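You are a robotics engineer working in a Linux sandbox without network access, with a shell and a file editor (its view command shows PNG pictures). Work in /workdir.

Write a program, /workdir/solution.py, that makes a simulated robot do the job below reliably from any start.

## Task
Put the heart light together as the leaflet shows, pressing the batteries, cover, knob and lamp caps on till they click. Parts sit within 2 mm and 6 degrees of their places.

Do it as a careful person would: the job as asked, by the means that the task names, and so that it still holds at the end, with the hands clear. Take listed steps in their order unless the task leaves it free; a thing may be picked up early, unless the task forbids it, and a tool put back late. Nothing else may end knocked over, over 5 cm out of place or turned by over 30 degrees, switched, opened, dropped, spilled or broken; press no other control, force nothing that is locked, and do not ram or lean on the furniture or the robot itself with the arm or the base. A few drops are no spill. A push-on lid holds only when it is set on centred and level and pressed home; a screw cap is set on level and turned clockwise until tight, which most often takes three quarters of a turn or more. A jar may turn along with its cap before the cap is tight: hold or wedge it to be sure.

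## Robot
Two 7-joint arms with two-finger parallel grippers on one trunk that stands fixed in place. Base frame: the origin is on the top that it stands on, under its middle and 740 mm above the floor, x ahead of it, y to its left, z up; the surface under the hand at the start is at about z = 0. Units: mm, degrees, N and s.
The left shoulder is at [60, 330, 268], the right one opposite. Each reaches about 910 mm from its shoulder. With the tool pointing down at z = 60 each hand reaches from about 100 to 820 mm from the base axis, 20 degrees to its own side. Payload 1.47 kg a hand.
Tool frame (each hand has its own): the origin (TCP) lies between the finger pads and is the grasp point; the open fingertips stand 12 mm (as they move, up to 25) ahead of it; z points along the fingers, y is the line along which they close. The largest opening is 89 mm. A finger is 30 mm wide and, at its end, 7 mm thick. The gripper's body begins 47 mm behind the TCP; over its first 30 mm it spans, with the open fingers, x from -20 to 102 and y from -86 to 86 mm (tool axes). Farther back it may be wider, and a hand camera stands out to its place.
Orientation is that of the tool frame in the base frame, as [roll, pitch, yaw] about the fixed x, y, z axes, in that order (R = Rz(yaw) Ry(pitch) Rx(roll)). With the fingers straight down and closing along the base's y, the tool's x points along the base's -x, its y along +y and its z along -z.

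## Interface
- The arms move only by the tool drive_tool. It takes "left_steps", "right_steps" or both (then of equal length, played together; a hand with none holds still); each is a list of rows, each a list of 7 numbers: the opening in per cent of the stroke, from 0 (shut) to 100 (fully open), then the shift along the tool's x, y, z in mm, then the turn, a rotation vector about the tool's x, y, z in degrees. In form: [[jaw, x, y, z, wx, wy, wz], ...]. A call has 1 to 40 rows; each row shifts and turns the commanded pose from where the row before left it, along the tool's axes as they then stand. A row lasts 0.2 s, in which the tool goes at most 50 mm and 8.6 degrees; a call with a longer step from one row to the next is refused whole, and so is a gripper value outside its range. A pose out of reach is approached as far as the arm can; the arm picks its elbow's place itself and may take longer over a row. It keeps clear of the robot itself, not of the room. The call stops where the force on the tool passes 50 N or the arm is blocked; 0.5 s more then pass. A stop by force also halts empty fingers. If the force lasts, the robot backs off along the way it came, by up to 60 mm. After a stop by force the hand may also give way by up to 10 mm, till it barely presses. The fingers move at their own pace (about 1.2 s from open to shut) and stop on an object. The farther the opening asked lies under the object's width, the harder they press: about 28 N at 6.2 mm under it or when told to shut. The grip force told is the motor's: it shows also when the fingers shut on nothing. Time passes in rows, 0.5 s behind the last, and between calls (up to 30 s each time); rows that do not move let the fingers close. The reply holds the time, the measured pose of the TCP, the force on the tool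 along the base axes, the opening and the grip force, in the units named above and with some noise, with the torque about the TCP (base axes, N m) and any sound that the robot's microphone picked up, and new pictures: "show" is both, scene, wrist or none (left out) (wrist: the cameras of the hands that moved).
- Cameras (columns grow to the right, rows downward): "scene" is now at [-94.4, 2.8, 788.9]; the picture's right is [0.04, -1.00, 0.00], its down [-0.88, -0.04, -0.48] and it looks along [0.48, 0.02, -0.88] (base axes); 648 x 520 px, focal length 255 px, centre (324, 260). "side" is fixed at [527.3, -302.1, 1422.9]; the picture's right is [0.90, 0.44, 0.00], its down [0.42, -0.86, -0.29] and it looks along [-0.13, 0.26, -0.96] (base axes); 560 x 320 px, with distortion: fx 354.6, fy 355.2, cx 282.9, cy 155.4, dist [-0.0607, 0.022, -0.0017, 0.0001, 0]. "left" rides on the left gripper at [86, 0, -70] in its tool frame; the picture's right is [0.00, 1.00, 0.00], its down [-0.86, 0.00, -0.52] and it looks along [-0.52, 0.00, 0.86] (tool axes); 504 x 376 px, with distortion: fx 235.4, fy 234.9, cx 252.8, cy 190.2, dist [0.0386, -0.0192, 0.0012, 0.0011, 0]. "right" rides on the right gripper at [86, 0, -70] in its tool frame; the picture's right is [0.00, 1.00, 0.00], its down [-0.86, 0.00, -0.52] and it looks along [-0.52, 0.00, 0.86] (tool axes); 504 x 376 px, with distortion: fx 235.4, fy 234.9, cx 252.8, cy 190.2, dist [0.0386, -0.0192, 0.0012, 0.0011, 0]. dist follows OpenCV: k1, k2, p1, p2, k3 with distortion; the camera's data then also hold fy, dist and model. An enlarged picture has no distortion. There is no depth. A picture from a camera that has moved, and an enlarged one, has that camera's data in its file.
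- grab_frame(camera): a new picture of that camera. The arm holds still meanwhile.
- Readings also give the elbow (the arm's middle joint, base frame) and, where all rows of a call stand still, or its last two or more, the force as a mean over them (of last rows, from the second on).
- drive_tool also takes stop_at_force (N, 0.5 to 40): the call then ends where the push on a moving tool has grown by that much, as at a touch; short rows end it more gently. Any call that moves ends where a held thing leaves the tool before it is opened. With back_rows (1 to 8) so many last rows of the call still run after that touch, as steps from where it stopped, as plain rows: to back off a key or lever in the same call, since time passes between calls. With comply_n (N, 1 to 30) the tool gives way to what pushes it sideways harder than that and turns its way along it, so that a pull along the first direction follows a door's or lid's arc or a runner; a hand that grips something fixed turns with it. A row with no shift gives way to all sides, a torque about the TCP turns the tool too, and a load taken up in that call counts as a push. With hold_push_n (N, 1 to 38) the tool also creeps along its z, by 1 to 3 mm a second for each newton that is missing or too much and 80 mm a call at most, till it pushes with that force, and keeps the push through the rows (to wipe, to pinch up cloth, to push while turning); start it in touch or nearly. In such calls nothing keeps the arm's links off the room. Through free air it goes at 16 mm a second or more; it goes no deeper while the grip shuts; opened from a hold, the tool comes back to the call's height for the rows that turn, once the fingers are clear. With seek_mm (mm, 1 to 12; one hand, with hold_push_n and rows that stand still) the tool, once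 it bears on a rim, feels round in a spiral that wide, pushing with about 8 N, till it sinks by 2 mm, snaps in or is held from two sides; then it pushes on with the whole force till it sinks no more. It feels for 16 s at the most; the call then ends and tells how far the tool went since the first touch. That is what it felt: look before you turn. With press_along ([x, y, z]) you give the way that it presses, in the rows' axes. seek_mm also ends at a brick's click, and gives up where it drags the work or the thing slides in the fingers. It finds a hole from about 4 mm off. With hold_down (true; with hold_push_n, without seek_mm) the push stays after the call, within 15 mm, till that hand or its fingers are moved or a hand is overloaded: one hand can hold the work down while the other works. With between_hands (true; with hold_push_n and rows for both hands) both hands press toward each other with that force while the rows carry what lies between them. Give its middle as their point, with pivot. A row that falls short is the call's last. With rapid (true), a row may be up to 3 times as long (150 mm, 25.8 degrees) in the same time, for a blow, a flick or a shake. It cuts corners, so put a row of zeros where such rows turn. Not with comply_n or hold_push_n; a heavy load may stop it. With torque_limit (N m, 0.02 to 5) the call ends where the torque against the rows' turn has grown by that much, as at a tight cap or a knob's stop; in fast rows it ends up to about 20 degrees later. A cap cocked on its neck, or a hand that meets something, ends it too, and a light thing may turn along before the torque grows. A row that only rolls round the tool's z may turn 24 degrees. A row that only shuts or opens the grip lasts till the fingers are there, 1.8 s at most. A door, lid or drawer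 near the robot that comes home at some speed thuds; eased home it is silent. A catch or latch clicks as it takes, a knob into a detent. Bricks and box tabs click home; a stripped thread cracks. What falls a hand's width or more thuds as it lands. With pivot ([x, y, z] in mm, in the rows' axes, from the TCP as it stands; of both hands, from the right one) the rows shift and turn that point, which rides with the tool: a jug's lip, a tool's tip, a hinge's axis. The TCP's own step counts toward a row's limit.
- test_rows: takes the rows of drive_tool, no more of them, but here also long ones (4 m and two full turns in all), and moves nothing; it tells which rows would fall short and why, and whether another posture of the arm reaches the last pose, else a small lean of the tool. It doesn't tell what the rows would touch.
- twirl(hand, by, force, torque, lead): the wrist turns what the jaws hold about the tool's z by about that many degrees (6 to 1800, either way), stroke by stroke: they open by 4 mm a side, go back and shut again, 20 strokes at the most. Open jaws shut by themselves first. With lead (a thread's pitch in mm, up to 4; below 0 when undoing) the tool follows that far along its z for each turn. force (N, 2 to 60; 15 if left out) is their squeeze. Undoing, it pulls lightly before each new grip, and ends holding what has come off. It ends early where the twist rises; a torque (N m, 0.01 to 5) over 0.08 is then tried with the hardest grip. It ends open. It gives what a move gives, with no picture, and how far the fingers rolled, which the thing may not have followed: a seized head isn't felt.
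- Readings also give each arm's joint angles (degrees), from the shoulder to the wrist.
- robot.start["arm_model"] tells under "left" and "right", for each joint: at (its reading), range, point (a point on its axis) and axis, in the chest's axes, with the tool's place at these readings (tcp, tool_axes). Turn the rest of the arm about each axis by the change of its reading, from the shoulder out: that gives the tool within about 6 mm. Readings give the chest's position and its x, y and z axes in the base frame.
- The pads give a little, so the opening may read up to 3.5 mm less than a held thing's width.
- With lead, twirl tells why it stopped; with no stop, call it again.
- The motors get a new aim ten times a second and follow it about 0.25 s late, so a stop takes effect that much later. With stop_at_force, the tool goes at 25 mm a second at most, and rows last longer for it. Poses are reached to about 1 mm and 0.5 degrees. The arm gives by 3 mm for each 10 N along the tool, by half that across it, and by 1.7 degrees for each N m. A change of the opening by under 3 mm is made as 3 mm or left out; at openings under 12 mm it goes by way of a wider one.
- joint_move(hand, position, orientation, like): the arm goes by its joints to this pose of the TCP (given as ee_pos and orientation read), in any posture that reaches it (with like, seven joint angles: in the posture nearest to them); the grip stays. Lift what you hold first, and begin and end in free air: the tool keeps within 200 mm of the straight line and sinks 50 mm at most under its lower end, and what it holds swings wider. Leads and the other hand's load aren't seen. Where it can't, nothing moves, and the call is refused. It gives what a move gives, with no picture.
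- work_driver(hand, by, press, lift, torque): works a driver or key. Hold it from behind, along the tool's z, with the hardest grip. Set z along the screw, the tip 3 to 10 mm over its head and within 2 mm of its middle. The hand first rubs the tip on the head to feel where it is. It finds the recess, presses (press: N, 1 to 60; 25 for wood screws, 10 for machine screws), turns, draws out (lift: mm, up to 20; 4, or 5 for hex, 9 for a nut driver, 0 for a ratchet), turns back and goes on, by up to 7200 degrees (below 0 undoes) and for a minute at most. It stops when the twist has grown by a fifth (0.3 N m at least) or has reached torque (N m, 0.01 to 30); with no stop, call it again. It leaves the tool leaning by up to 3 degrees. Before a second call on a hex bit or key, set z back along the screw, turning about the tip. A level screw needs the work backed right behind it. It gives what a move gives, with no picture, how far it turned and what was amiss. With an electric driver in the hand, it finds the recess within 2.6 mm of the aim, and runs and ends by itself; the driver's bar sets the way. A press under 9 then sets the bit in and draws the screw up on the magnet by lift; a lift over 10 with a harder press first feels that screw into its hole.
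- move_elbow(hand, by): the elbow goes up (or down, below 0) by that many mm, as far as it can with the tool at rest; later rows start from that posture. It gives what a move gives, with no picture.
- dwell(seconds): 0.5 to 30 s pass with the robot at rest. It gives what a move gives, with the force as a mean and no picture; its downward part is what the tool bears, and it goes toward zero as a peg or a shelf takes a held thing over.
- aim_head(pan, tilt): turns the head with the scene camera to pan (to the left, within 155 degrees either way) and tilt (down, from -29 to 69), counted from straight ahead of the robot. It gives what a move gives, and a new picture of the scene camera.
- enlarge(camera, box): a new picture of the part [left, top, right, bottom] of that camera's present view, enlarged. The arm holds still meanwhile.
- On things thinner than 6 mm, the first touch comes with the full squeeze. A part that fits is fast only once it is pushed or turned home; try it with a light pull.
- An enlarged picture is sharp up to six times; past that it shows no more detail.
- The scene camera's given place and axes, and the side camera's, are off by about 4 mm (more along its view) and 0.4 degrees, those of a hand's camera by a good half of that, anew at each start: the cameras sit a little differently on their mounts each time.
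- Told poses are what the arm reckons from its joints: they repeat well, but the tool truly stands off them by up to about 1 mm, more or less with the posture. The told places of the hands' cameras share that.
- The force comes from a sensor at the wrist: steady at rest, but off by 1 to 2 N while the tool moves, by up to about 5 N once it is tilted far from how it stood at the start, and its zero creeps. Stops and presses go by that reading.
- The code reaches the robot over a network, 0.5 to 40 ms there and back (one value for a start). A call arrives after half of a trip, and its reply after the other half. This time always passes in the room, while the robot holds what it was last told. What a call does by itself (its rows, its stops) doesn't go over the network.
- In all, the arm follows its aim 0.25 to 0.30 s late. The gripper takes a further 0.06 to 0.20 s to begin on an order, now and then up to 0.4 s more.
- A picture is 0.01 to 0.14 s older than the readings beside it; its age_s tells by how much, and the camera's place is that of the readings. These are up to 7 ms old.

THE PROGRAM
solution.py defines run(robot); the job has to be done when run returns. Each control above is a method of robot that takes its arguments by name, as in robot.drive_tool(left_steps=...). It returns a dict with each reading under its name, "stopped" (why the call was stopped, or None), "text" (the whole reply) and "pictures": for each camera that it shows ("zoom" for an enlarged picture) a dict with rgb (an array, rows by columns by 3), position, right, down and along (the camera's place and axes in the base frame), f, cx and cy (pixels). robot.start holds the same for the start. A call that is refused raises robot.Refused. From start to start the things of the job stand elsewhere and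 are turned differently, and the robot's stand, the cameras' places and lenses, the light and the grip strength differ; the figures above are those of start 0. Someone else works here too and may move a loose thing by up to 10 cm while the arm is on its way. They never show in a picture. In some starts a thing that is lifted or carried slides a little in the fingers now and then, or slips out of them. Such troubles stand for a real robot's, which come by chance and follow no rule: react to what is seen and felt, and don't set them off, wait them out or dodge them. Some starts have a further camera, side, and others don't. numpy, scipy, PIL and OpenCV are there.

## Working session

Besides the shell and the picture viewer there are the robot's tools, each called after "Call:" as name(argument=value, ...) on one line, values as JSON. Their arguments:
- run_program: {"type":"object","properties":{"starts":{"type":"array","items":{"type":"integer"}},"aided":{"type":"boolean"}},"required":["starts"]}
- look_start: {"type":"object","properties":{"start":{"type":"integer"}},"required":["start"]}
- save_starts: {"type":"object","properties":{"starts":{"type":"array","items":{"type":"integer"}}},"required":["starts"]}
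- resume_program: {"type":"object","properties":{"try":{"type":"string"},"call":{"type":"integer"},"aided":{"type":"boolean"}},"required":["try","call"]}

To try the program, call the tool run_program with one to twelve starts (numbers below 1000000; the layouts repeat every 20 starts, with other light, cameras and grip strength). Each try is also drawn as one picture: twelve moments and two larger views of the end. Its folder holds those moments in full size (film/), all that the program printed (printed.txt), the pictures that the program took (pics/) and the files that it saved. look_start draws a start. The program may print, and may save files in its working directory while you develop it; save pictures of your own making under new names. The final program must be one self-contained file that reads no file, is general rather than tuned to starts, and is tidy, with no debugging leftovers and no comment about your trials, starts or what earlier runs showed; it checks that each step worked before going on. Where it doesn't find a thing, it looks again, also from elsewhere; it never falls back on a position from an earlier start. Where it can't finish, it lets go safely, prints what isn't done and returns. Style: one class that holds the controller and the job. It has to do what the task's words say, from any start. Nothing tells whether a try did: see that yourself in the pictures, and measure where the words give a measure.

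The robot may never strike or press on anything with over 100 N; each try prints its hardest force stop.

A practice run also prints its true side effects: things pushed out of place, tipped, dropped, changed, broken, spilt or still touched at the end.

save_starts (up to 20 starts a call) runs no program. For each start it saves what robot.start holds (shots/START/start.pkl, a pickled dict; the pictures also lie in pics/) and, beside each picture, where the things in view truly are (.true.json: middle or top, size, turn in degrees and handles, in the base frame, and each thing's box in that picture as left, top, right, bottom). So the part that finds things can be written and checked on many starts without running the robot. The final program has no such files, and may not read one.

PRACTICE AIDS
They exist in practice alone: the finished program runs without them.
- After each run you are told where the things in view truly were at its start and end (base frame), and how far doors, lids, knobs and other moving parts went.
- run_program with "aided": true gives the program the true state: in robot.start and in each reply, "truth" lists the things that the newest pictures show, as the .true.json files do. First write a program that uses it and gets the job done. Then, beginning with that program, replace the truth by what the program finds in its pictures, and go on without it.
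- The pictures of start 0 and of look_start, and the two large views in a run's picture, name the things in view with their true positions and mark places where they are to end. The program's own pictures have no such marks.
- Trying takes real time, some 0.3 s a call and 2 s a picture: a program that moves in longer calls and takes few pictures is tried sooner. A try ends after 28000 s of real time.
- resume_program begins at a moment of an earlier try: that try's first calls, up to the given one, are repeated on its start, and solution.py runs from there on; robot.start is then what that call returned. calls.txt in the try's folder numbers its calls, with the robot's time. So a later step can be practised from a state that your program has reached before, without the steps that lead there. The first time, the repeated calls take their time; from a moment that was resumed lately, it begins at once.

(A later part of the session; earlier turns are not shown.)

Call:
run_program(starts=[88,89,90,91,92,93,95,96,97,98,99,1006], aided=true)

```text
start 88: the program ran to its end; ended at 826 s after 578 calls; force stops 0; side effects: none; picture: runs/025_start88/film.png
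truly, at the start (base frame, mm): lamp board middle [382.0, -61.0, 21.0], turned -90.0 degrees; red card heart middle [419.0, 185.0, 17.0], turned -90.0 degrees; silver card heart middle [419.0, -325.0, 17.0], turned -90.0 degrees; orange battery middle [301.0, 370.0, 11.0], turned 159.0 degrees; orange battery middle [465.0, 330.0, 11.0], turned -138.0 degrees; pink battery cover middle [345.0, -477.0, 21.0], turned -90.0 degrees; black knob middle [459.0, -494.0, 14.0], turned 14.0 degrees; red lamp cap middle [183.0, 190.0, 10.0], turned 68.0 degrees; red lamp cap middle [265.0, -475.0, 16.0], turned -90.0 degrees; white lamp cap middle [265.0, -255.0, 16.0], turned -90.0 degrees; white lamp cap middle [538.0, -294.0, 14.0], turned 77.0 degrees; white lamp cap middle [291.0, 284.0, 16.0], turned -18.0 degrees; white lamp cap middle [217.0, 136.0, 13.0], turned -135.0 degrees; yellow lamp cap middle [231.0, 369.0, 16.0], turned -137.0 degrees; yellow lamp cap middle [265.0, -365.0, 16.0], turned -90.0 degrees; yellow lamp cap middle [92.0, 226.0, 10.0], turned -61.0 degrees
truly, at the end (base frame, mm): lamp board middle [382.0, -60.0, 21.0], turned -90.0 degrees; red card heart middle [381.0, -60.0, 25.0], turned -90.0 degrees; silver card heart middle [381.0, -60.0, 30.0], turned -90.0 degrees; orange battery middle [375.0, -60.0, 31.0], turned -90.0 degrees; orange battery middle [401.0, -60.0, 31.0], turned -90.0 degrees; pink battery cover middle [388.0, -60.0, 37.0], turned -90.0 degrees; black knob middle [304.0, -149.0, 33.0], turned 71.0 degrees; red lamp cap middle [304.0, -61.0, 43.0], turned 28.0 degrees; red lamp cap middle [432.0, -60.0, 43.0], turned -70.0 degrees; white lamp cap middle [433.0, 19.0, 43.0], turned -88.0 degrees; white lamp cap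 middle [434.0, -139.0, 43.0], turned -84.0 degrees; white lamp cap middle [344.0, -97.0, 43.0], turned -119.0 degrees; white lamp cap middle [344.0, -25.0, 43.0], turned -177.0 degrees; yellow lamp cap middle [383.0, 12.0, 43.0], turned 167.0 degrees; yellow lamp cap middle [458.0, -100.0, 43.0], turned -50.0 degrees; yellow lamp cap middle [458.0, -20.0, 43.0], turned -82.0 degrees
The heart light is put together.

start 89: the program ran to its end; ended at 830 s after 564 calls; force stops 0; side effects: none; picture: runs/025_start89/film.png
truly, at the start (base frame, mm): lamp board middle [410.0, -62.0, 21.0], turned -87.0 degrees; red card heart middle [419.0, 185.0, 17.0], turned -90.0 degrees; silver card heart middle [418.0, -325.0, 17.0], turned -90.0 degrees; orange battery middle [235.0, 365.0, 11.0], turned 80.0 degrees; orange battery middle [433.0, 313.0, 11.0], turned -9.0 degrees; pink battery cover middle [310.0, -513.0, 21.0], turned 15.0 degrees; black knob middle [388.0, -528.0, 8.0], turned 101.0 degrees; red lamp cap middle [235.0, 104.0, 16.0], turned 130.0 degrees; red lamp cap middle [217.0, -511.0, 10.0], turned 137.0 degrees; white lamp cap middle [265.0, -255.0, 16.0], turned -90.0 degrees; white lamp cap middle [452.0, -457.0, 16.0], turned 120.0 degrees; white lamp cap middle [248.0, 270.0, 16.0], turned -96.0 degrees; white lamp cap middle [174.0, 168.0, 10.0], turned -22.0 degrees; yellow lamp cap middle [279.0, 385.0, 13.0], turned 51.0 degrees; yellow lamp cap middle [265.0, -365.0, 16.0], turned -90.0 degrees; yellow lamp cap middle [220.0, 181.0, 13.0], turned 54.0 degrees
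truly, at the end (base frame, mm): lamp board middle [410.0, -62.0, 21.0], turned -87.0 degrees; red card heart middle [409.0, -61.0, 25.0], turned -87.0 degrees; silver card heart middle [409.0, -63.0, 30.0], turned -87.0 degrees; orange battery middle [403.0, -62.0, 31.0], turned -86.0 degrees; orange battery middle [429.0, -61.0, 31.0], turned -87.0 degrees; pink battery cover middle [416.0, -62.0, 37.0], turned 93.0 degrees; black knob middle [338.0, -155.0, 33.0], turned -123.0 degrees; red lamp cap middle [460.0, -59.0, 43.0], turned 51.0 degrees; red lamp cap middle [332.0, -67.0, 43.0], turned -163.0 degrees; white lamp cap middle [374.0, -100.0, 43.0], turned -70.0 degrees; white lamp cap middle [467.0, -138.0, 43.0], turned 157.0 degrees; white lamp cap middle [457.0, 20.0, 43.0], turned -136.0 degrees; white lamp cap middle [370.0, -28.0, 43.0], turned -141.0 degrees; yellow lamp cap middle [488.0, -97.0, 43.0], turned 68.0 degrees; yellow lamp cap middle [484.0, -17.0, 43.0], turned -31.0 degrees; yellow lamp cap middle [408.0, 10.0, 43.0], turned 65.0 degrees
The heart light is put together.

start 90: the program ran to its end; ended at 869 s after 606 calls; force stops 0; side effects: none; picture: runs/025_start90/film.png
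truly, at the start (base frame, mm): lamp board middle [394.0, -73.0, 21.0], turned -93.0 degrees; red card heart middle [419.0, 185.0, 17.0], turned -90.0 degrees; silver card heart middle [418.0, -325.0, 17.0], turned -90.0 degrees; orange battery middle [235.0, 360.0, 11.0], turned -16.0 degrees; orange battery middle [385.0, 372.0, 11.0], turned -156.0 degrees; pink battery cover middle [368.0, -483.0, 21.0], turned -162.0 degrees; black knob middle [498.0, -528.0, 8.0], turned -31.0 degrees; red lamp cap middle [266.0, 122.0, 16.0], turned 28.0 degrees; red lamp cap middle [243.0, -525.0, 13.0], turned -48.0 degrees; white lamp cap middle [265.0, -255.0, 16.0], turned -90.0 degrees; white lamp cap middle [303.0, -279.0, 16.0], turned -8.0 degrees; white lamp cap middle [213.0, 283.0, 10.0], turned 122.0 degrees; white lamp cap middle [195.0, 122.0, 10.0], turned -102.0 degrees; yellow lamp cap middle [460.0, 369.0, 16.0], turned 119.0 degrees; yellow lamp cap middle [265.0, -365.0, 16.0], turned -90.0 degrees; yellow lamp cap middle [123.0, 161.0, 10.0], turned -162.0 degrees
truly, at the end (base frame, mm): lamp board middle [394.0, -73.0, 21.0], turned -93.0 degrees; red card heart middle [393.0, -74.0, 25.0], turned -93.0 degrees; silver card heart middle [393.0, -74.0, 30.0], turned -93.0 degrees; orange battery middle [387.0, -73.0, 31.0], turned -94.0 degrees; orange battery middle [413.0, -74.0, 31.0], turned -94.0 degrees; pink battery cover middle [400.0, -74.0, 37.0], turned -93.0 degrees; black knob middle [311.0, -156.0, 33.0], turned 112.0 degrees; red lamp cap middle [316.0, -69.0, 43.0], turned 8.0 degrees; red lamp cap middle [444.0, -76.0, 43.0], turned -151.0 degrees; white lamp cap middle [354.0, -107.0, 43.0], turned -90.0 degrees; white lamp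 cap middle [441.0, -155.0, 43.0], turned 13.0 degrees; white lamp cap middle [451.0, 3.0, 43.0], turned -178.0 degrees; white lamp cap middle [358.0, -35.0, 43.0], turned -63.0 degrees; yellow lamp cap middle [468.0, -118.0, 43.0], turned 78.0 degrees; yellow lamp cap middle [392.0, -145.0, 43.0], turned -51.0 degrees; yellow lamp cap middle [400.0, -1.0, 43.0], turned 158.0 degrees
yellow cap: it is not where it was seen; looking again.
yellow cap: it is not where it was seen; looking again.
The heart light is put together.

start 91: the program ran to its end; ended at 877 s after 590 calls; force stops 0; side effects: none; picture: runs/025_start91/film.png
truly, at the start (base frame, mm): lamp board middle [384.0, -73.0, 21.0], turned -84.0 degrees; red card heart middle [419.0, 185.0, 17.0], turned -90.0 degrees; silver card heart middle [418.0, -325.0, 17.0], turned -90.0 degrees; orange battery middle [285.0, 422.0, 5.0], turned 178.0 degrees; orange battery middle [364.0, 335.0, 11.0], turned 54.0 degrees; pink battery cover middle [499.0, -475.0, 21.0], turned 3.0 degrees; black knob middle [408.0, -481.0, 14.0], turned 172.0 degrees; red lamp cap middle [134.0, 150.0, 10.0], turned -105.0 degrees; red lamp cap middle [309.0, -567.0, 10.0], turned -2.0 degrees; white lamp cap middle [271.0, -241.0, 16.0], turned 46.0 degrees; white lamp cap middle [265.0, -420.0, 16.0], turned -90.0 degrees; white lamp cap middle [231.0, 276.0, 16.0], turned 24.0 degrees; white lamp cap middle [236.0, 139.0, 16.0], turned 144.0 degrees; yellow lamp cap middle [265.0, 335.0, 16.0], turned -90.0 degrees; yellow lamp cap middle [265.0, -365.0, 16.0], turned -90.0 degrees; yellow lamp cap middle [131.0, 208.0, 10.0], turned 95.0 degrees
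truly, at the end (base frame, mm): lamp board middle [384.0, -73.0, 21.0], turned -84.0 degrees; red card heart middle [383.0, -74.0, 25.0], turned -85.0 degrees; silver card heart middle [383.0, -73.0, 30.0], turned -84.0 degrees; orange battery middle [377.0, -74.0, 31.0], turned -85.0 degrees; orange battery middle [402.0, -72.0, 31.0], turned -85.0 degrees; pink battery cover middle [390.0, -73.0, 37.0], turned 95.0 degrees; black knob middle [314.0, -169.0, 33.0], turned -128.0 degrees; red lamp cap middle [306.0, -81.0, 43.0], turned -145.0 degrees; red lamp cap middle [433.0, -69.0, 43.0], turned 136.0 degrees; white lamp cap middle [349.0, -113.0, 43.0], turned 67.0 degrees; white lamp cap middle [428.0, 10.0, 43.0], turned -30.0 degrees; white lamp cap middle [443.0, -147.0, 43.0], turned -16.0 degrees; white lamp cap middle [342.0, -41.0, 43.0], turned 64.0 degrees; yellow lamp cap middle [379.0, -2.0, 43.0], turned -117.0 degrees; yellow lamp cap middle [463.0, -106.0, 43.0], turned -51.0 degrees; yellow lamp cap middle [455.0, -26.0, 43.0], turned 154.0 degrees
knob: it is not where it was seen; looking again.
The heart light is put together.

start 92: the program ran to its end; ended at 844 s after 603 calls; force stops 0; side effects: none; picture: runs/025_start92/film.png
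truly, at the start (base frame, mm): lamp board middle [416.0, -18.0, 21.0], turned -96.0 degrees; red card heart middle [424.0, 243.0, 17.0], turned -91.0 degrees; silver card heart middle [418.0, -275.0, 17.0], turned -90.0 degrees; orange battery middle [315.0, 449.0, 9.0], turned -116.0 degrees; orange battery middle [467.0, 429.0, 11.0], turned 88.0 degrees; pink battery cover middle [510.0, -447.0, 21.0], turned 147.0 degrees; black knob middle [366.0, -464.0, 14.0], turned -52.0 degrees; red lamp cap middle [130.0, 249.0, 10.0], turned -39.0 degrees; red lamp cap middle [270.0, -472.0, 14.0], turned -29.0 degrees; white lamp cap middle [282.0, -198.0, 16.0], turned -100.0 degrees; white lamp cap middle [300.0, -290.0, 16.0], turned -98.0 degrees; white lamp cap middle [273.0, 341.0, 16.0], turned -91.0 degrees; white lamp cap middle [203.0, 146.0, 10.0], turned -176.0 degrees; yellow lamp cap middle [313.0, 376.0, 16.0], turned -174.0 degrees; yellow lamp cap middle [303.0, -400.0, 16.0], turned 74.0 degrees; yellow lamp cap middle [264.0, 237.0, 16.0], turned 131.0 degrees
truly, at the end (base frame, mm): lamp board middle [416.0, -17.0, 21.0], turned -96.0 degrees; red card heart middle [416.0, -17.0, 25.0], turned -95.0 degrees; silver card heart middle [416.0, -18.0, 30.0], turned -96.0 degrees; orange battery middle [409.0, -17.0, 31.0], turned -95.0 degrees; orange battery middle [435.0, -19.0, 31.0], turned -96.0 degrees; pink battery cover middle [422.0, -18.0, 37.0], turned -96.0 degrees; black knob middle [330.0, -98.0, 33.0], turned 28.0 degrees; red lamp cap middle [339.0, -10.0, 43.0], turned -62.0 degrees; red lamp cap middle [466.0, -22.0, 43.0], turned -34.0 degrees; white lamp cap middle [375.0, -50.0, 43.0], turned -120.0 degrees; white lamp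 cap middle [461.0, -101.0, 43.0], turned -57.0 degrees; white lamp cap middle [382.0, 22.0, 43.0], turned -131.0 degrees; white lamp cap middle [476.0, 56.0, 43.0], turned -132.0 degrees; yellow lamp cap middle [425.0, 54.0, 43.0], turned 147.0 degrees; yellow lamp cap middle [412.0, -89.0, 43.0], turned 133.0 degrees; yellow lamp cap middle [488.0, -65.0, 43.0], turned 89.0 degrees
red cap: it is not where it was seen; looking again.
The heart light is put together.

start 93: the program ran to its end; ended at 1049 s after 732 calls; force stops 0; side effects: none; picture: runs/025_start93/film.png
truly, at the start (base frame, mm): lamp board middle [330.0, -18.0, 21.0], turned -87.0 degrees; red card heart middle [369.0, 235.0, 17.0], turned -90.0 degrees; silver card heart middle [368.0, -275.0, 17.0], turned -90.0 degrees; orange battery middle [307.0, 393.0, 11.0], turned 83.0 degrees; orange battery middle [194.0, 385.0, 11.0], turned -144.0 degrees; pink battery cover middle [294.0, -448.0, 21.0], turned -115.0 degrees; black knob middle [472.0, -443.0, 14.0], turned 24.0 degrees; red lamp cap middle [219.0, 192.0, 16.0], turned -64.0 degrees; red lamp cap middle [184.0, -434.0, 16.0], turned 93.0 degrees; white lamp cap middle [226.0, -196.0, 16.0], turned 66.0 degrees; white lamp cap middle [394.0, -406.0, 16.0], turned -92.0 degrees; white lamp cap middle [215.0, 330.0, 16.0], turned -90.0 degrees; white lamp cap middle [75.0, 208.0, 10.0], turned 65.0 degrees; yellow lamp cap middle [267.0, 432.0, 14.0], turned 131.0 degrees; yellow lamp cap middle [226.0, -301.0, 16.0], turned 17.0 degrees; yellow lamp cap middle [166.0, 216.0, 10.0], turned -159.0 degrees
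truly, at the end (base frame, mm): lamp board middle [330.0, -18.0, 21.0], turned -87.0 degrees; red card heart middle [329.0, -18.0, 25.0], turned -87.0 degrees; silver card heart middle [329.0, -17.0, 30.0], turned -87.0 degrees; orange battery middle [349.0, -17.0, 31.0], turned -87.0 degrees; orange battery middle [323.0, -18.0, 31.0], turned -87.0 degrees; pink battery cover middle [336.0, -17.0, 37.0], turned -87.0 degrees; black knob middle [257.0, -110.0, 33.0], turned 84.0 degrees; red lamp cap middle [252.0, -22.0, 43.0], turned -84.0 degrees; red lamp cap middle [380.0, -15.0, 43.0], turned -134.0 degrees; white lamp cap middle [294.0, -56.0, 43.0], turned 25.0 degrees; white lamp cap middle [386.0, -94.0, 43.0], turned -52.0 degrees; white lamp cap middle [377.0, 64.0, 43.0], turned -110.0 degrees; white lamp cap middle [290.0, 16.0, 43.0], turned -15.0 degrees; yellow lamp cap middle [404.0, 27.0, 43.0], turned 148.0 degrees; yellow lamp cap middle [408.0, -53.0, 43.0], turned 56.0 degrees; yellow lamp cap middle [328.0, 54.0, 43.0], turned -162.0 degrees
red cap: it is not where it was seen; looking again.
red cap: it is not where it was seen; looking again.
red cap: it is not where it was seen; looking again.
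The heart light is put together.

start 95: the program ran to its end; ended at 226 s after 142 calls; force stops 0; side effects: none; picture: runs/025_start95/film.png
truly, at the start (base frame, mm): lamp board middle [397.0, -70.0, 21.0], turned -91.0 degrees; red card heart middle [433.0, 194.0, 17.0], turned -90.0 degrees; silver card heart middle [419.0, -339.0, 17.0], turned -87.0 degrees; orange battery middle [355.0, 350.0, 12.0], turned -90.0 degrees; orange battery middle [273.0, 364.0, 11.0], turned 9.0 degrees; pink battery cover middle [280.0, -500.0, 21.0], turned -50.0 degrees; black knob middle [364.0, -524.0, 14.0], turned -97.0 degrees; red lamp cap middle [105.0, 234.0, 10.0], turned -136.0 degrees; red lamp cap middle [494.0, -508.0, 16.0], turned 9.0 degrees; white lamp cap middle [262.0, -376.0, 16.0], turned 19.0 degrees; white lamp cap middle [305.0, -367.0, 16.0], turned 116.0 degrees; white lamp cap middle [279.0, 290.0, 16.0], turned -90.0 degrees; white lamp cap middle [187.0, 121.0, 10.0], turned 97.0 degrees; yellow lamp cap middle [456.0, 350.0, 16.0], turned -3.0 degrees; yellow lamp cap middle [280.0, -423.0, 16.0], turned 76.0 degrees; yellow lamp cap middle [156.0, 177.0, 10.0], turned -120.0 degrees
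truly, at the end (base frame, mm): lamp board middle [397.0, -70.0, 21.0], turned -91.0 degrees; red card heart middle [433.0, 194.0, 17.0], turned -90.0 degrees; silver card heart middle [419.0, -339.0, 17.0], turned -87.0 degrees; orange battery middle [416.0, -70.0, 31.0], turned -91.0 degrees; orange battery middle [273.0, 363.0, 11.0], turned 9.0 degrees; pink battery cover middle [280.0, -500.0, 21.0], turned -50.0 degrees; black knob middle [364.0, -524.0, 14.0], turned -97.0 degrees; red lamp cap middle [105.0, 234.0, 10.0], turned -136.0 degrees; red lamp cap middle [494.0, -508.0, 16.0], turned 9.0 degrees; white lamp cap middle [262.0, -376.0, 16.0], turned 19.0 degrees; white lamp cap middle [305.0, -367.0, 16.0], turned 116.0 degrees; white lamp cap middle [279.0, 290.0, 16.0], turned -90.0 degrees; white lamp cap middle [187.0, 121.0, 10.0], turned 97.0 degrees; yellow lamp cap middle [456.0, 350.0, 16.0], turned -3.0 degrees; yellow lamp cap middle [280.0, -423.0, 16.0], turned 76.0 degrees; yellow lamp cap middle [156.0, 177.0, 10.0], turned -120.0 degrees
battery: neither hand can get at it; looking again.
battery: neither hand can get at it; looking again.

start 96: the program ran to its end; ended at 916 s after 643 calls; force stops 0; side effects: none; picture: runs/025_start96/film.png
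truly, at the start (base frame, mm): lamp board middle [396.0, 35.0, 21.0], turned -95.0 degrees; red card heart middle [419.0, 285.0, 17.0], turned -90.0 degrees; silver card heart middle [418.0, -225.0, 17.0], turned -90.0 degrees; orange battery middle [475.0, 422.0, 11.0], turned -13.0 degrees; orange battery middle [373.0, 462.0, 11.0], turned -70.0 degrees; pink battery cover middle [357.0, -383.0, 21.0], turned 171.0 degrees; black knob middle [519.0, -400.0, 14.0], turned -48.0 degrees; red lamp cap middle [194.0, 334.0, 10.0], turned -178.0 degrees; red lamp cap middle [294.0, -366.0, 16.0], turned -15.0 degrees; white lamp cap middle [305.0, -220.0, 16.0], turned -16.0 degrees; white lamp cap middle [296.0, -323.0, 16.0], turned 110.0 degrees; white lamp cap middle [277.0, 393.0, 16.0], turned -66.0 degrees; white lamp cap middle [217.0, 291.0, 10.0], turned 169.0 degrees; yellow lamp cap middle [446.0, 474.0, 16.0], turned 154.0 degrees; yellow lamp cap middle [504.0, -354.0, 16.0], turned 53.0 degrees; yellow lamp cap middle [176.0, 231.0, 10.0], turned 159.0 degrees
truly, at the end (base frame, mm): lamp board middle [396.0, 34.0, 21.0], turned -95.0 degrees; red card heart middle [395.0, 35.0, 25.0], turned -95.0 degrees; silver card heart middle [395.0, 35.0, 30.0], turned -95.0 degrees; orange battery middle [415.0, 33.0, 31.0], turned -95.0 degrees; orange battery middle [389.0, 35.0, 31.0], turned -95.0 degrees; pink battery cover middle [402.0, 34.0, 37.0], turned -95.0 degrees; black knob middle [311.0, -47.0, 33.0], turned 12.0 degrees; red lamp cap middle [446.0, 30.0, 43.0], turned 173.0 degrees; red lamp cap middle [318.0, 41.0, 43.0], turned 117.0 degrees; white lamp cap middle [355.0, 2.0, 43.0], turned -96.0 degrees; white lamp cap middle [441.0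, -49.0, 43.0], turned 129.0 degrees; white lamp cap middle [455.0, 109.0, 43.0], turned -101.0 degrees; white lamp cap middle [361.0, 74.0, 43.0], turned -171.0 degrees; yellow lamp cap middle [392.0, -37.0, 43.0], turned 75.0 degrees; yellow lamp cap middle [475.0, 68.0, 43.0], turned 92.0 degrees; yellow lamp cap middle [404.0, 106.0, 43.0], turned 139.0 degrees
yellow cap: it is not where it was seen; looking again.
The heart light is put together.

start 97: the program ran to its end; ended at 1069 s after 790 calls; force stops 0; side effects: none; picture: runs/025_start97/film.png
truly, at the start (base frame, mm): lamp board middle [375.0, -9.0, 21.0], turned -94.0 degrees; red card heart middle [369.0, 235.0, 17.0], turned -90.0 degrees; silver card heart middle [368.0, -275.0, 17.0], turned -90.0 degrees; orange battery middle [388.0, 374.0, 11.0], turned -56.0 degrees; orange battery middle [428.0, 388.0, 11.0], turned 94.0 degrees; pink battery cover middle [293.0, -415.0, 21.0], turned -91.0 degrees; black knob middle [418.0, -451.0, 14.0], turned 39.0 degrees; red lamp cap middle [91.0, 218.0, 10.0], turned 114.0 degrees; red lamp cap middle [229.0, -478.0, 13.0], turned -97.0 degrees; white lamp cap middle [215.0, -205.0, 16.0], turned -90.0 degrees; white lamp cap middle [231.0, -407.0, 16.0], turned -129.0 degrees; white lamp cap middle [212.0, 348.0, 16.0], turned 52.0 degrees; white lamp cap middle [135.0, 151.0, 10.0], turned 45.0 degrees; yellow lamp cap middle [259.0, 415.0, 16.0], turned 3.0 degrees; yellow lamp cap middle [215.0, -315.0, 16.0], turned -90.0 degrees; yellow lamp cap middle [167.0, 216.0, 10.0], turned 89.0 degrees
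truly, at the end (base frame, mm): lamp board middle [375.0, -9.0, 21.0], turned -94.0 degrees; red card heart middle [374.0, -8.0, 25.0], turned -94.0 degrees; silver card heart middle [375.0, -9.0, 30.0], turned -94.0 degrees; orange battery middle [394.0, -10.0, 31.0], turned -94.0 degrees; orange battery middle [368.0, -8.0, 31.0], turned -94.0 degrees; pink battery cover middle [381.0, -9.0, 37.0], turned -94.0 degrees; black knob middle [291.0, -91.0, 33.0], turned 98.0 degrees; red lamp cap middle [297.0, -4.0, 43.0], turned 81.0 degrees; red lamp cap middle [425.0, -12.0, 43.0], turned 135.0 degrees; white lamp cap middle [335.0, -42.0, 43.0], turned -129.0 degrees; white lamp cap middle [422.0, -91.0, 43.0], turned -69.0 degrees; white lamp cap middle [432.0, 67.0, 43.0], turned 52.0 degrees; white lamp cap middle [339.0, 30.0, 43.0], turned 156.0 degrees; yellow lamp cap middle [453.0, 26.0, 43.0], turned -55.0 degrees; yellow lamp cap middle [372.0, -81.0, 43.0], turned -69.0 degrees; yellow lamp cap middle [382.0, 63.0, 43.0], turned 31.0 degrees
The heart light is put together.

start 98: the program ran to its end; ended at 987 s after 703 calls; force stops 0; side effects: none; picture: runs/025_start98/film.png
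truly, at the start (base frame, mm): lamp board middle [381.0, 27.0, 21.0], turned -90.0 degrees; red card heart middle [419.0, 285.0, 17.0], turned -90.0 degrees; silver card heart middle [418.0, -225.0, 17.0], turned -90.0 degrees; orange battery middle [335.0, 490.0, 9.0], turned 98.0 degrees; orange battery middle [315.0, 421.0, 11.0], turned 174.0 degrees; pink battery cover middle [331.0, -401.0, 21.0], turned -124.0 degrees; black knob middle [511.0, -366.0, 14.0], turned 109.0 degrees; red lamp cap middle [73.0, 208.0, 10.0], turned 40.0 degrees; red lamp cap middle [403.0, -426.0, 13.0], turned -160.0 degrees; white lamp cap middle [456.0, -354.0, 16.0], turned 84.0 degrees; white lamp cap middle [260.0, -288.0, 16.0], turned 7.0 degrees; white lamp cap middle [265.0, 380.0, 16.0], turned -90.0 degrees; white lamp cap middle [216.0, 292.0, 10.0], turned -66.0 degrees; yellow lamp cap middle [222.0, 427.0, 14.0], turned 97.0 degrees; yellow lamp cap middle [302.0, -216.0, 16.0], turned -101.0 degrees; yellow lamp cap middle [173.0, 239.0, 10.0], turned -49.0 degrees
truly, at the end (base frame, mm): lamp board middle [381.0, 27.0, 21.0], turned -90.0 degrees; red card heart middle [380.0, 28.0, 25.0], turned -90.0 degrees; silver card heart middle [380.0, 27.0, 30.0], turned -90.0 degrees; orange battery middle [374.0, 27.0, 31.0], turned -90.0 degrees; orange battery middle [400.0, 27.0, 31.0], turned -89.0 degrees; pink battery cover middle [387.0, 27.0, 37.0], turned -90.0 degrees; black knob middle [302.0, -61.0, 33.0], turned 146.0 degrees; red lamp cap middle [303.0, 27.0, 43.0], turned 6.0 degrees; red lamp cap middle [431.0, 27.0, 43.0], turned 122.0 degrees; white lamp cap middle [433.0, 106.0, 43.0], turned 126.0 degrees; white lamp cap middle [343.0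, -9.0, 43.0], turned 7.0 degrees; white lamp cap middle [343.0, 63.0, 43.0], turned -109.0 degrees; white lamp cap middle [432.0, -52.0, 43.0], turned -6.0 degrees; yellow lamp cap middle [382.0, -45.0, 43.0], turned 39.0 degrees; yellow lamp cap middle [457.0, -13.0, 43.0], turned -1.0 degrees; yellow lamp cap middle [457.0, 67.0, 43.0], turned -9.0 degrees
knob: it is not where it was seen; looking again.
white cap: it is not where it was seen; looking again.
The heart light is put together.

start 99: the program ran to its end; ended at 854 s after 591 calls; force stops 0; side effects: none; picture: runs/025_start99/film.png
truly, at the start (base frame, mm): lamp board middle [346.0, -30.0, 21.0], turned -91.0 degrees; red card heart middle [369.0, 235.0, 17.0], turned -90.0 degrees; silver card heart middle [368.0, -275.0, 17.0], turned -90.0 degrees; orange battery middle [404.0, 382.0, 11.0], turned -47.0 degrees; orange battery middle [321.0, 412.0, 11.0], turned 54.0 degrees; pink battery cover middle [286.0, -461.0, 21.0], turned 53.0 degrees; black knob middle [451.0, -450.0, 14.0], turned 151.0 degrees; red lamp cap middle [62.0, 232.0, 10.0], turned 169.0 degrees; red lamp cap middle [180.0, -477.0, 13.0], turned -177.0 degrees; white lamp cap middle [249.0, -287.0, 16.0], turned 3.0 degrees; white lamp cap middle [233.0, -380.0, 16.0], turned 116.0 degrees; white lamp cap middle [248.0, 330.0, 16.0], turned 161.0 degrees; white lamp cap middle [161.0, 208.0, 10.0], turned 133.0 degrees; yellow lamp cap middle [213.0, 420.0, 16.0], turned -148.0 degrees; yellow lamp cap middle [215.0, -315.0, 16.0], turned -90.0 degrees; yellow lamp cap middle [212.0, 207.0, 16.0], turned 32.0 degrees
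truly, at the end (base frame, mm): lamp board middle [346.0, -30.0, 21.0], turned -91.0 degrees; red card heart middle [346.0, -30.0, 25.0], turned -91.0 degrees; silver card heart middle [345.0, -29.0, 30.0], turned -91.0 degrees; orange battery middle [365.0, -30.0, 31.0], turned -91.0 degrees; orange battery middle [339.0, -30.0, 31.0], turned -92.0 degrees; pink battery cover middle [352.0, -30.0, 37.0], turned 88.0 degrees; black knob middle [266.0, -116.0, 33.0], turned -149.0 degrees; red lamp cap middle [268.0, -28.0, 43.0], turned -159.0 degrees; red lamp cap middle [396.0, -31.0, 43.0], turned 105.0 degrees; white lamp cap middle [307.0, -65.0, 43.0], turned -58.0 degrees; white lamp cap middle [396.0, -110.0, 43.0], turned 176.0 degrees; white lamp cap middle [400.0, 48.0, 43.0], turned 141.0 degrees; white lamp cap middle [309.0, 7.0, 43.0], turned -87.0 degrees; yellow lamp cap middle [350.0, 42.0, 43.0], turned 131.0 degrees; yellow lamp cap middle [347.0, -102.0, 43.0], turned -72.0 degrees; yellow lamp cap middle [421.0, -72.0, 43.0], turned -8.0 degrees
The heart light is put together.

start 1006: the program ran to its end; ended at 1079 s after 840 calls; force stops 0; side effects: none; picture: runs/025_start1006/film.png
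truly, at the start (base frame, mm): lamp board middle [345.0, -27.0, 21.0], turned -174.0 degrees; red card heart middle [369.0, 235.0, 17.0], turned -90.0 degrees; silver card heart middle [368.0, -275.0, 17.0], turned -90.0 degrees; orange battery middle [343.0, 415.0, 11.0], turned 156.0 degrees; orange battery middle [238.0, 465.0, 5.0], turned -48.0 degrees; pink battery cover middle [295.0, -427.0, 21.0], turned -90.0 degrees; black knob middle [394.0, -451.0, 14.0], turned -60.0 degrees; red lamp cap middle [229.0, 180.0, 16.0], turned 174.0 degrees; red lamp cap middle [231.0, -451.0, 16.0], turned -76.0 degrees; white lamp cap middle [237.0, -216.0, 16.0], turned -49.0 degrees; white lamp cap middle [215.0, -370.0, 16.0], turned -90.0 degrees; white lamp cap middle [214.0, 347.0, 16.0], turned -111.0 degrees; white lamp cap middle [185.0, 270.0, 16.0], turned 40.0 degrees; yellow lamp cap middle [258.0, 407.0, 16.0], turned -62.0 degrees; yellow lamp cap middle [215.0, -315.0, 16.0], turned -90.0 degrees; yellow lamp cap middle [37.0, 201.0, 10.0], turned -48.0 degrees
truly, at the end (base frame, mm): lamp board middle [346.0, -27.0, 21.0], turned -174.0 degrees; red card heart middle [346.0, -26.0, 25.0], turned -173.0 degrees; silver card heart middle [345.0, -26.0, 30.0], turned -174.0 degrees; orange battery middle [348.0, -46.0, 31.0], turned -172.0 degrees; orange battery middle [345.0, -20.0, 31.0], turned -174.0 degrees; pink battery cover middle [347.0, -33.0, 37.0], turned 7.0 degrees; black knob middle [250.0, 41.0, 33.0], turned 20.0 degrees; red lamp cap middle [337.0, 50.0, 43.0], turned 154.0 degrees; red lamp cap middle [351.0, -77.0, 43.0], turned 22.0 degrees; white lamp cap middle [306.0, 7.0, 43.0], turned 10.0 degrees; white lamp cap middle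 [273.0, -88.0, 43.0], turned -88.0 degrees; white lamp cap middle [430.0, -70.0, 43.0], turned -170.0 degrees; white lamp cap middle [377.0, 15.0, 43.0], turned 120.0 degrees; yellow lamp cap middle [418.0, -21.0, 43.0], turned -10.0 degrees; yellow lamp cap middle [275.0, -37.0, 43.0], turned -90.0 degrees; yellow lamp cap middle [315.0, -107.0, 43.0], turned 136.0 degrees
yellow cap: the arm was stopped on its way; looking again.
The heart light is put together.
```

```bash
cd /workdir; tail -40 runs/025_start95/out.txt | cut -c1-220; cat dev/wrap.py | head -90
```

```text
      #107 172.3 drive r  [408.2, -90.9, 150.0] [179.8, 0.2, -61.9] F [0.2, 0.6, 0.8] w 26.0 0.1 q [0, -3, 33, 133, 2, 49, 94] 
 * take_stock <pose=[ 450.65 -165.1   220.1 ] h-151.9 t148.7 n=108> battery -> None
     loose yellow(266,-329) yellow(280,-418) white(183,119) white(263,-371) white(304,-363) red(493,-507) knob(359,-527) cover(280,-498) yellow(159,179) white(279,290) battery(272,363) yellow(455,350) red(111,229) red_he
      #110 176.9 drive r  [413.3, -50.4, 149.8] [-180.0, -0.1, 52.4] F [0.2, 0.5, 0.7] w 26.0 0.0 q [4, 2, 33, 128, -1, 49, -12] 
 * take_stock <pose=[463.42  18.38 220.36] h-37.6 t149.0 n=111> battery -> None
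     loose white(470,-325) yellow(266,-329) yellow(280,-418) white(183,119) white(263,-371) white(304,-363) red(493,-507) knob(359,-527) cover(280,-498) yellow(159,179) white(279,290) battery(272,363) yellow(455,350) red
      #113 181.6 drive r  [372.8, -65.1, 150.2] [179.8, 0.0, 167.6] F [-0.1, 0.6, 0.6] w 26.0 0.2 q [9, -6, 30, 136, 4, 48, -130] 
 * take_stock <pose=[289.05 -49.25 220.6 ] h77.6 t148.9 n=114> battery -> None
     loose white(473,-323) yellow(266,-329) yellow(280,-418) white(183,119) white(263,-371) white(304,-363) red(493,-507) knob(359,-527) cover(280,-498) yellow(159,179) white(279,290) battery(272,363) yellow(455,350) red
      #116 188.6 drive r  [350.0, -574.8, 349.4] [180.0, -0.1, -39.9] F [0.1, 0.3, 0.3] w 26.0 0.0 q [-53, -19, 11, 116, 3, 82, -3] 
      #118 191.5 drive l  [368.4, 329.3, 209.3] [-179.9, 0.5, -0.3] F [0.0, 0.3, 0.2] w 26.9 0.1 q [0, -30, 0, 148, 0, 62, 0] 
 * take_stock <pose=[456.55 328.73 276.67] h-90.2 t148.4 n=119> battery -> None
     loose yellow(161,175) yellow(455,349) white(185,116) white(278,287) battery(271,360) white(473,-323) yellow(266,-329) yellow(280,-418) white(263,-371) white(304,-363) red(493,-507) knob(359,-527) cover(280,-498) red
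      #121 194.8 drive l  [265.1, 575.4, 296.1] [179.7, 0.0, 50.3] F [-0.1, 0.6, 0.0] w 26.9 0.0 q [-25, -33, -19, 134, -10, 77, 10] 
 * take_stock <pose=[320.75 643.   364.24] h-39.6 t148.9 n=122> battery -> None
     loose yellow(457,350) white(281,286) battery(275,360) yellow(161,175) white(185,116) white(473,-323) yellow(266,-329) yellow(280,-418) white(263,-371) white(304,-363) red(493,-507) knob(359,-527) cover(280,-498) red
      #124 198.6 drive l  [533.2, 413.4, 211.1] [180.0, -0.2, 10.2] F [-0.1, 0.1, 0.1] w 26.9 0.1 q [-5, 2, -5, 116, 0, 60, 0] 
 * take_stock <pose=[619.14 428.87 279.54] h-79.7 t149.1 n=125> battery -> None
     loose yellow(458,349) battery(270,360) white(281,286) yellow(161,175) white(185,116) white(473,-323) yellow(266,-329) yellow(280,-418) white(263,-371) white(304,-363) red(493,-507) knob(359,-527) cover(280,-498) red
      #127 202.9 drive l  [260.1, 92.6, 209.5] [-179.8, -0.1, -49.9] F [-0.1, -0.1, 0.4] w 26.9 0.1 q [27, -33, 20, 148, 12, 63, -10] 
 * take_stock <pose=[316.25  25.57 277.79] h-139.8 t149.0 n=128> battery -> None
     loose yellow(157,173) yellow(450,344) white(183,119) white(276,286) battery(270,359) white(473,-323) yellow(266,-329) yellow(280,-418) white(263,-371) white(304,-363) red(493,-507) knob(359,-527) cover(280,-498) red
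      #130 207.2 drive l  [414.3, -50.4, 149.3] [-179.9, -0.2, 50.1] F [0.1, 0.4, 0.3] w 26.9 0.0 q [18, 16, 31, 112, -10, 54, 104] 
 * take_stock <pose=[470.4   16.52 217.74] h-39.8 t149.1 n=131> battery -> None
     loose knob(470,-327) yellow(157,173) yellow(450,344) white(183,119) white(276,286) battery(270,359) yellow(266,-329) yellow(280,-418) white(263,-371) white(304,-363) red(493,-507) knob(359,-527) cover(280,-498) red(
      #133 211.9 drive l  [408.8, -92.4, 149.8] [-179.8, -0.2, -64.8] F [0.4, 0.3, 0.2] w 26.9 0.2 q [8, 27, 48, 104, -23, 58, 1] 
 * take_stock <pose=[ 445.77 -171.51  218.24] h-154.7 t149.1 n=134> battery -> None
     loose knob(470,-327) yellow(157,173) yellow(450,344) white(183,119) white(276,286) battery(270,359) yellow(266,-329) yellow(280,-418) white(263,-371) white(304,-363) red(493,-507) knob(359,-527) cover(280,-498) red(
      #136 216.6 drive l  [372.8, -70.0, 149.4] [179.7, 0.2, -180.0] F [-0.1, 0.6, 0.5] w 26.9 0.0 q [-12, 33, 73, 113, -37, 62, -101] 
      #137 217.8 move_ l  [372.7, -69.6, 149.7] [179.8, 0.2, -179.9] F [0.5, 0.4, 0.4] w 26.9 0.0 q [8, 17, 46, 115, -15, 54, -116] 
 * take_stock <pose=[284.9  -70.   217.53] h90.2 t148.7 n=138> battery -> None
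     loose white(474,-322) yellow(157,173) yellow(450,344) white(183,119) white(276,286) battery(270,359) yellow(266,-329) yellow(280,-418) white(263,-371) white(304,-363) red(493,-507) knob(359,-527) cover(280,-498) red
      #140 225.3 drive l  [351.0, 574.8, 349.8] [-179.9, 0.0, 40.0] F [-0.3, 0.4, 0.2] w 26.9 0.1 q [-56, -19, 13, 116, 4, 83, -4] 
 * take_stock <pose=[-97.8  -9.7 786.4] h-98.8 t153.6 n=141> red heart silver heart -> None
     loose red(111,228) yellow(163,172) yellow(464,345) white(193,115) white(287,285) battery(283,359) white(474,-322) yellow(266,-329) yellow(280,-418) white(263,-371) white(304,-363) red(493,-507) knob(359,-527) cover(
 * take_stock <pose=[-97.8  -9.7 786.4] h-98.8 t153.6 n=142> red heart silver heart -> None
     loose red(501,-518) yellow(271,-339) white(310,-375) red(111,228) yellow(163,172) yellow(464,345) white(193,115) white(287,285) battery(283,359) red_heart(439,187) silver_heart(423,-344)
 ! find it is nowhere to be seen
CUT
real 221.81390237808228 cpu 20.227070789000003


# ======== DEV WRAPPER ========
import pickle as _pk, time as _time, traceback as _tb
np.set_printoptions(precision=2,suppress=True,linewidth=200)
_out=None
def log(*a):
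    print(*a,file=_out,flush=True)
def _p(P):
    return 'None' if P is None else '%s h%.1f t%.1f'%(np.round(P[:3,3],2),bearing(P[:3,0]),angle_between(P[:3,2],UP))
def _f(x):
    if isinstance(x,np.ndarray): return _p(x) if x.shape==(4,4) else (str(np.round(x,1)) if x.size<7 else 'arr')
    if isinstance(x,Record): return '<'+' '.join('%s=%s'%(k,_f(v)) for k,v in vars(x).items() if k in('name','pose','score','hand','tool','direct','n','cost','held','grip'))+'>'
    if isinstance(x,(list,tuple)): return '['+', '.join(_f(v) for v in x[:3])+(' ..%d'%len(x) if len(x)>3 else '')+']'
    if isinstance(x,float): return '%.2f'%x
    return str(x)[:60]
class _Proxy:
    def __init__(s,r):
        s.r=r;s.start=r.start;s.Refused=r.Refused;s.calls=[];s.truth=r.start.get('truth');s.n=0
    def __getattr__(s,name):
        def call(**k):
            s.n+=1
            try: r=getattr(s.r,name)(**k)
            except s.r.Refused as e:
                s.calls.append((name,k,str(e)));log('      #%d'%s.n,name,'REFUSED',e);raise
            rec=dict(r);rec['pictures']={c:dict(p,rgb=cv2.imencode('.png',p['rgb'])[1]) for c,p in r.get('pictures',{}).items()}
            s.calls.append((name,k,rec))
            if r.get('truth'): s.truth=r['truth']
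            h=k.get('hand') or ('left' if 'left_steps' in k else 'right')
            if 't' in r:
                ex=[l[:230] for l in r['text'].split('\n') if not l.startswith(('t:','left_','right_','chest','head','left joints','right joints'))]
                ex=[l.replace("the force on the tool changed by as much as was asked; the commanded pose now lies on the row's line, as far along as the tool got",'TOUCH') for l in ex]
                if name=='move_elbow': ex=[]
                log('      #%d'%s.n,r['t'],name[:5],h[0],{a:b for a,b in k.items() if a in('stop_at_force','hold_push_n','seek_mm','comply_n')} or '',r[h+'_ee_pos'],r[h+'_orientation'],'F',r[h+'_ft_force'],'w',r[h+'_gripper_width'],r[h+'_grasp_force'],'q',[int(q) for q in r[h+'_joint angles']],ex or '')
            elif name=='test_rows' and 'every row' not in r['text']: log('      #%d'%s.n,'test',r['text'][:200])
            return r
        return call
class _Cut(Exception): pass
_bad=[];_last=[None];_fit=fit
def fit(*a,**k):
    _last[0]=_fit(*a,**k);return _last[0]
def _trace(cls,names):
    for n in names:
        if not hasattr(cls,n): continue
        def mk(n,fn):
            def w(self,*a,**k):
                try: r=fn(self,*a,**k)
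                except RuntimeError as e:
                    log(' !',n,e)
                    if n in('find','choose_grasp'):
                        _bad.append(len(self.fitted))
                        if _bad.count(_bad[-1])>=5 or (n=='find' and _bad.count(_bad[-1])>=3): raise _Cut()
                    raise
                if n=='look': r.n=self.robot.n
                else: log(' *',n,' '.join(_f(x) for x in a),'->',_f(r))
                if n=='take_stock': log('     loose',' '.join('%s(%d,%d)'%(p.name.replace(' cap','').replace(' ','_'),*p.pose[:2,3]) for p in self.loose))
                if n=='survey': log('     leaflet',_p(self.leaflet))
                if n in('calibrate','measure_board'): log('     board',_p(self.board),'score %.2f'%_last[0].score,self.cameras[self.hand].mount[:3,3] if n=='calibrate' else '')
                if n in('measure_held','pick') and self.held: g=self.held.grip;log('     grip',g[:3,3],'z',g[:3,2],'x',g[:3,0])
                return r
            return w
        setattr(cls,n,mk(n,getattr(cls,n)))
_trace(HeartLight,'look survey calibrate find_board measure_board measure_part measure_held pick choose_grasp set_aside line_up press_home bear_down bed_heart set_in do_step find take_stock'.split())
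def _job(robot): HeartLight(robot).assemble()
def run(robot):
    global _out
    if type(robot).__name__!='Replay': _out=open('out.txt','w')
    p=_Proxy(robot);t0=_time.time();c0=_time.process_time()
    try: _job(p)
    except _Cut: log('CUT')
    except Exception: log(_tb.format_exc());raise
    finally:
        log('real',_time.time()-t0,'cpu',_time.process_time()-c0)
        if _out: _pk.dump((robot.start,p.calls),open('calls.pkl','wb'))
```

```bash
cd /workdir && grep -n "choose_grasp\|measure_part\| ! \|find " runs/025_start95/out.txt | cut -c1-260; grep -c "test" runs/025_start95/out.txt
```

```text
30: * find battery [-0.40, 18.70, 30.60] -> <name=battery pose=[364.4  347.11  11.2 ] h90.0 t0.0>
31: * choose_grasp <name=battery pose=[364.4  347.11  11.2 ] h90.0 t0.0> [-0.40, 18.70, 30.60] -> <tool=[364.4  347.11  33.07] h90.0 t180.0 direct=True cost=1.17 hand=left>
35: * measure_part <name=battery pose=[354.8  348.45  12.52] h88.3 t3.6> [<pose=[436.96 397.82 175.23] h-55.1 t148.7 n=34>] -> <pose=[354.8  348.45  11.05] h88.3 t4.8 score=0.92>
36: * choose_grasp <name=battery pose=[354.8  348.45  12.52] h88.3 t3.6> [-0.40, 18.70, 30.60] -> <tool=[354.76 347.06  34.35] h88.3 t176.4 direct=True cost=1.17 hand=left>
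38: * measure_part <name=battery pose=[354.54 348.86  11.59] h-89.5 t1.1> [<pose=[436.96 397.82 175.23] h-55.1 t148.7 n=34>, <pose=[357.21 427.68 146.9 ] h-1.5 t152.5 n=37>] -> <pose=[354.54 348.86  10.58] h90.5 t3.6 score=0.93>
39: * choose_grasp <name=battery pose=[354.54 348.86  11.59] h-89.5 t1.1> [-0.40, 18.70, 30.60] -> <tool=[354.54 349.28  33.46] h-89.5 t178.9 direct=True cost=1.17 hand=left>
41: * measure_part <name=battery pose=[355.09 349.23  11.42] h-89.7 t0.6> [<pose=[436.96 397.82 175.23] h-55.1 t148.7 n=34>, <pose=[357.21 427.68 146.9 ] h-1.5 t152.5 n=37>, <pose=[356.18 263.33 143.7 ] h-179.4 t149.8 n=40>] -> <pose=[355.09 349.23  11.42] h-8
42: * choose_grasp <name=battery pose=[355.09 349.23  11.42] h-89.7 t0.6> [-0.40, 18.70, 30.60] -> <tool=[355.09 349.02  33.29] h-89.7 t179.4 direct=True cost=1.17 hand=left>
72: * find battery [-0.40, -7.30, 30.60] -> <name=battery pose=[270.4  362.39  11.2 ] h9.5 t0.0>
73: * choose_grasp <name=battery pose=[270.4  362.39  11.2 ] h9.5 t0.0> [-0.40, -7.30, 30.60] -> <tool=[270.4  362.39  33.07] h9.5 t180.0 direct=True cost=1.17 hand=left>
77: * measure_part <name=battery pose=[272.33 361.45  13.75] h-173.7 t7.1> [<pose=[330.43 300.17 173.99] h-135.6 t149.0 n=67>] -> <pose=[272.33 361.45  11.58] h6.3 t7.1 score=0.95>
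79: * choose_grasp <name=battery pose=[272.33 361.45  13.75] h-173.7 t7.1> [-0.40, -7.30, 30.60] -> <tool=[270.07 357.75  35.19] h6.3 t168.6 direct=True cost=13.74 hand=right>
81: * measure_part <name=battery pose=[270.   364.     5.27] h9.4 t0.2> [<pose=[330.43 300.17 173.99] h-135.6 t149.0 n=67>, <pose=[341.9  350.95 154.01] h-82.8 t154.6 n=72>] -> <pose=[270.   364.     5.09] h-170.6 t15.1 score=0.55>
82: ! choose_grasp neither hand can get at it
83: ! pick neither hand can get at it
88: * find battery [-0.40, -7.30, 30.60] -> <name=battery pose=[272.13 363.39  11.2 ] h8.7 t0.0>
90: * choose_grasp <name=battery pose=[272.13 363.39  11.2 ] h8.7 t0.0> [-0.40, -7.30, 30.60] -> <tool=[272.13 363.39  33.07] h8.7 t180.0 direct=True cost=1.17 hand=left>
94: * measure_part <name=battery pose=[272.26 361.57  13.67] h-173.5 t6.8> [<pose=[331.29 301.09 176.04] h-136.2 t148.9 n=83>] -> <pose=[272.26 361.57  11.43] h6.5 t6.9 score=0.96>
96: * choose_grasp <name=battery pose=[272.26 361.57  13.67] h-173.5 t6.8> [-0.40, -7.30, 30.60] -> <tool=[270.1  357.88  35.12] h6.5 t168.7 direct=True cost=13.75 hand=right>
98: * measure_part <name=battery pose=[269.77 364.1    5.32] h9.2 t0.4> [<pose=[331.29 301.09 176.04] h-136.2 t148.9 n=83>, <pose=[342.5  351.19 152.62] h-82.3 t154.3 n=88>] -> <pose=[269.77 364.1    4.65] h-170.8 t10.9 score=0.60>
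99: ! choose_grasp neither hand can get at it
100: ! pick neither hand can get at it
155: ! find it is nowhere to be seen
0
```

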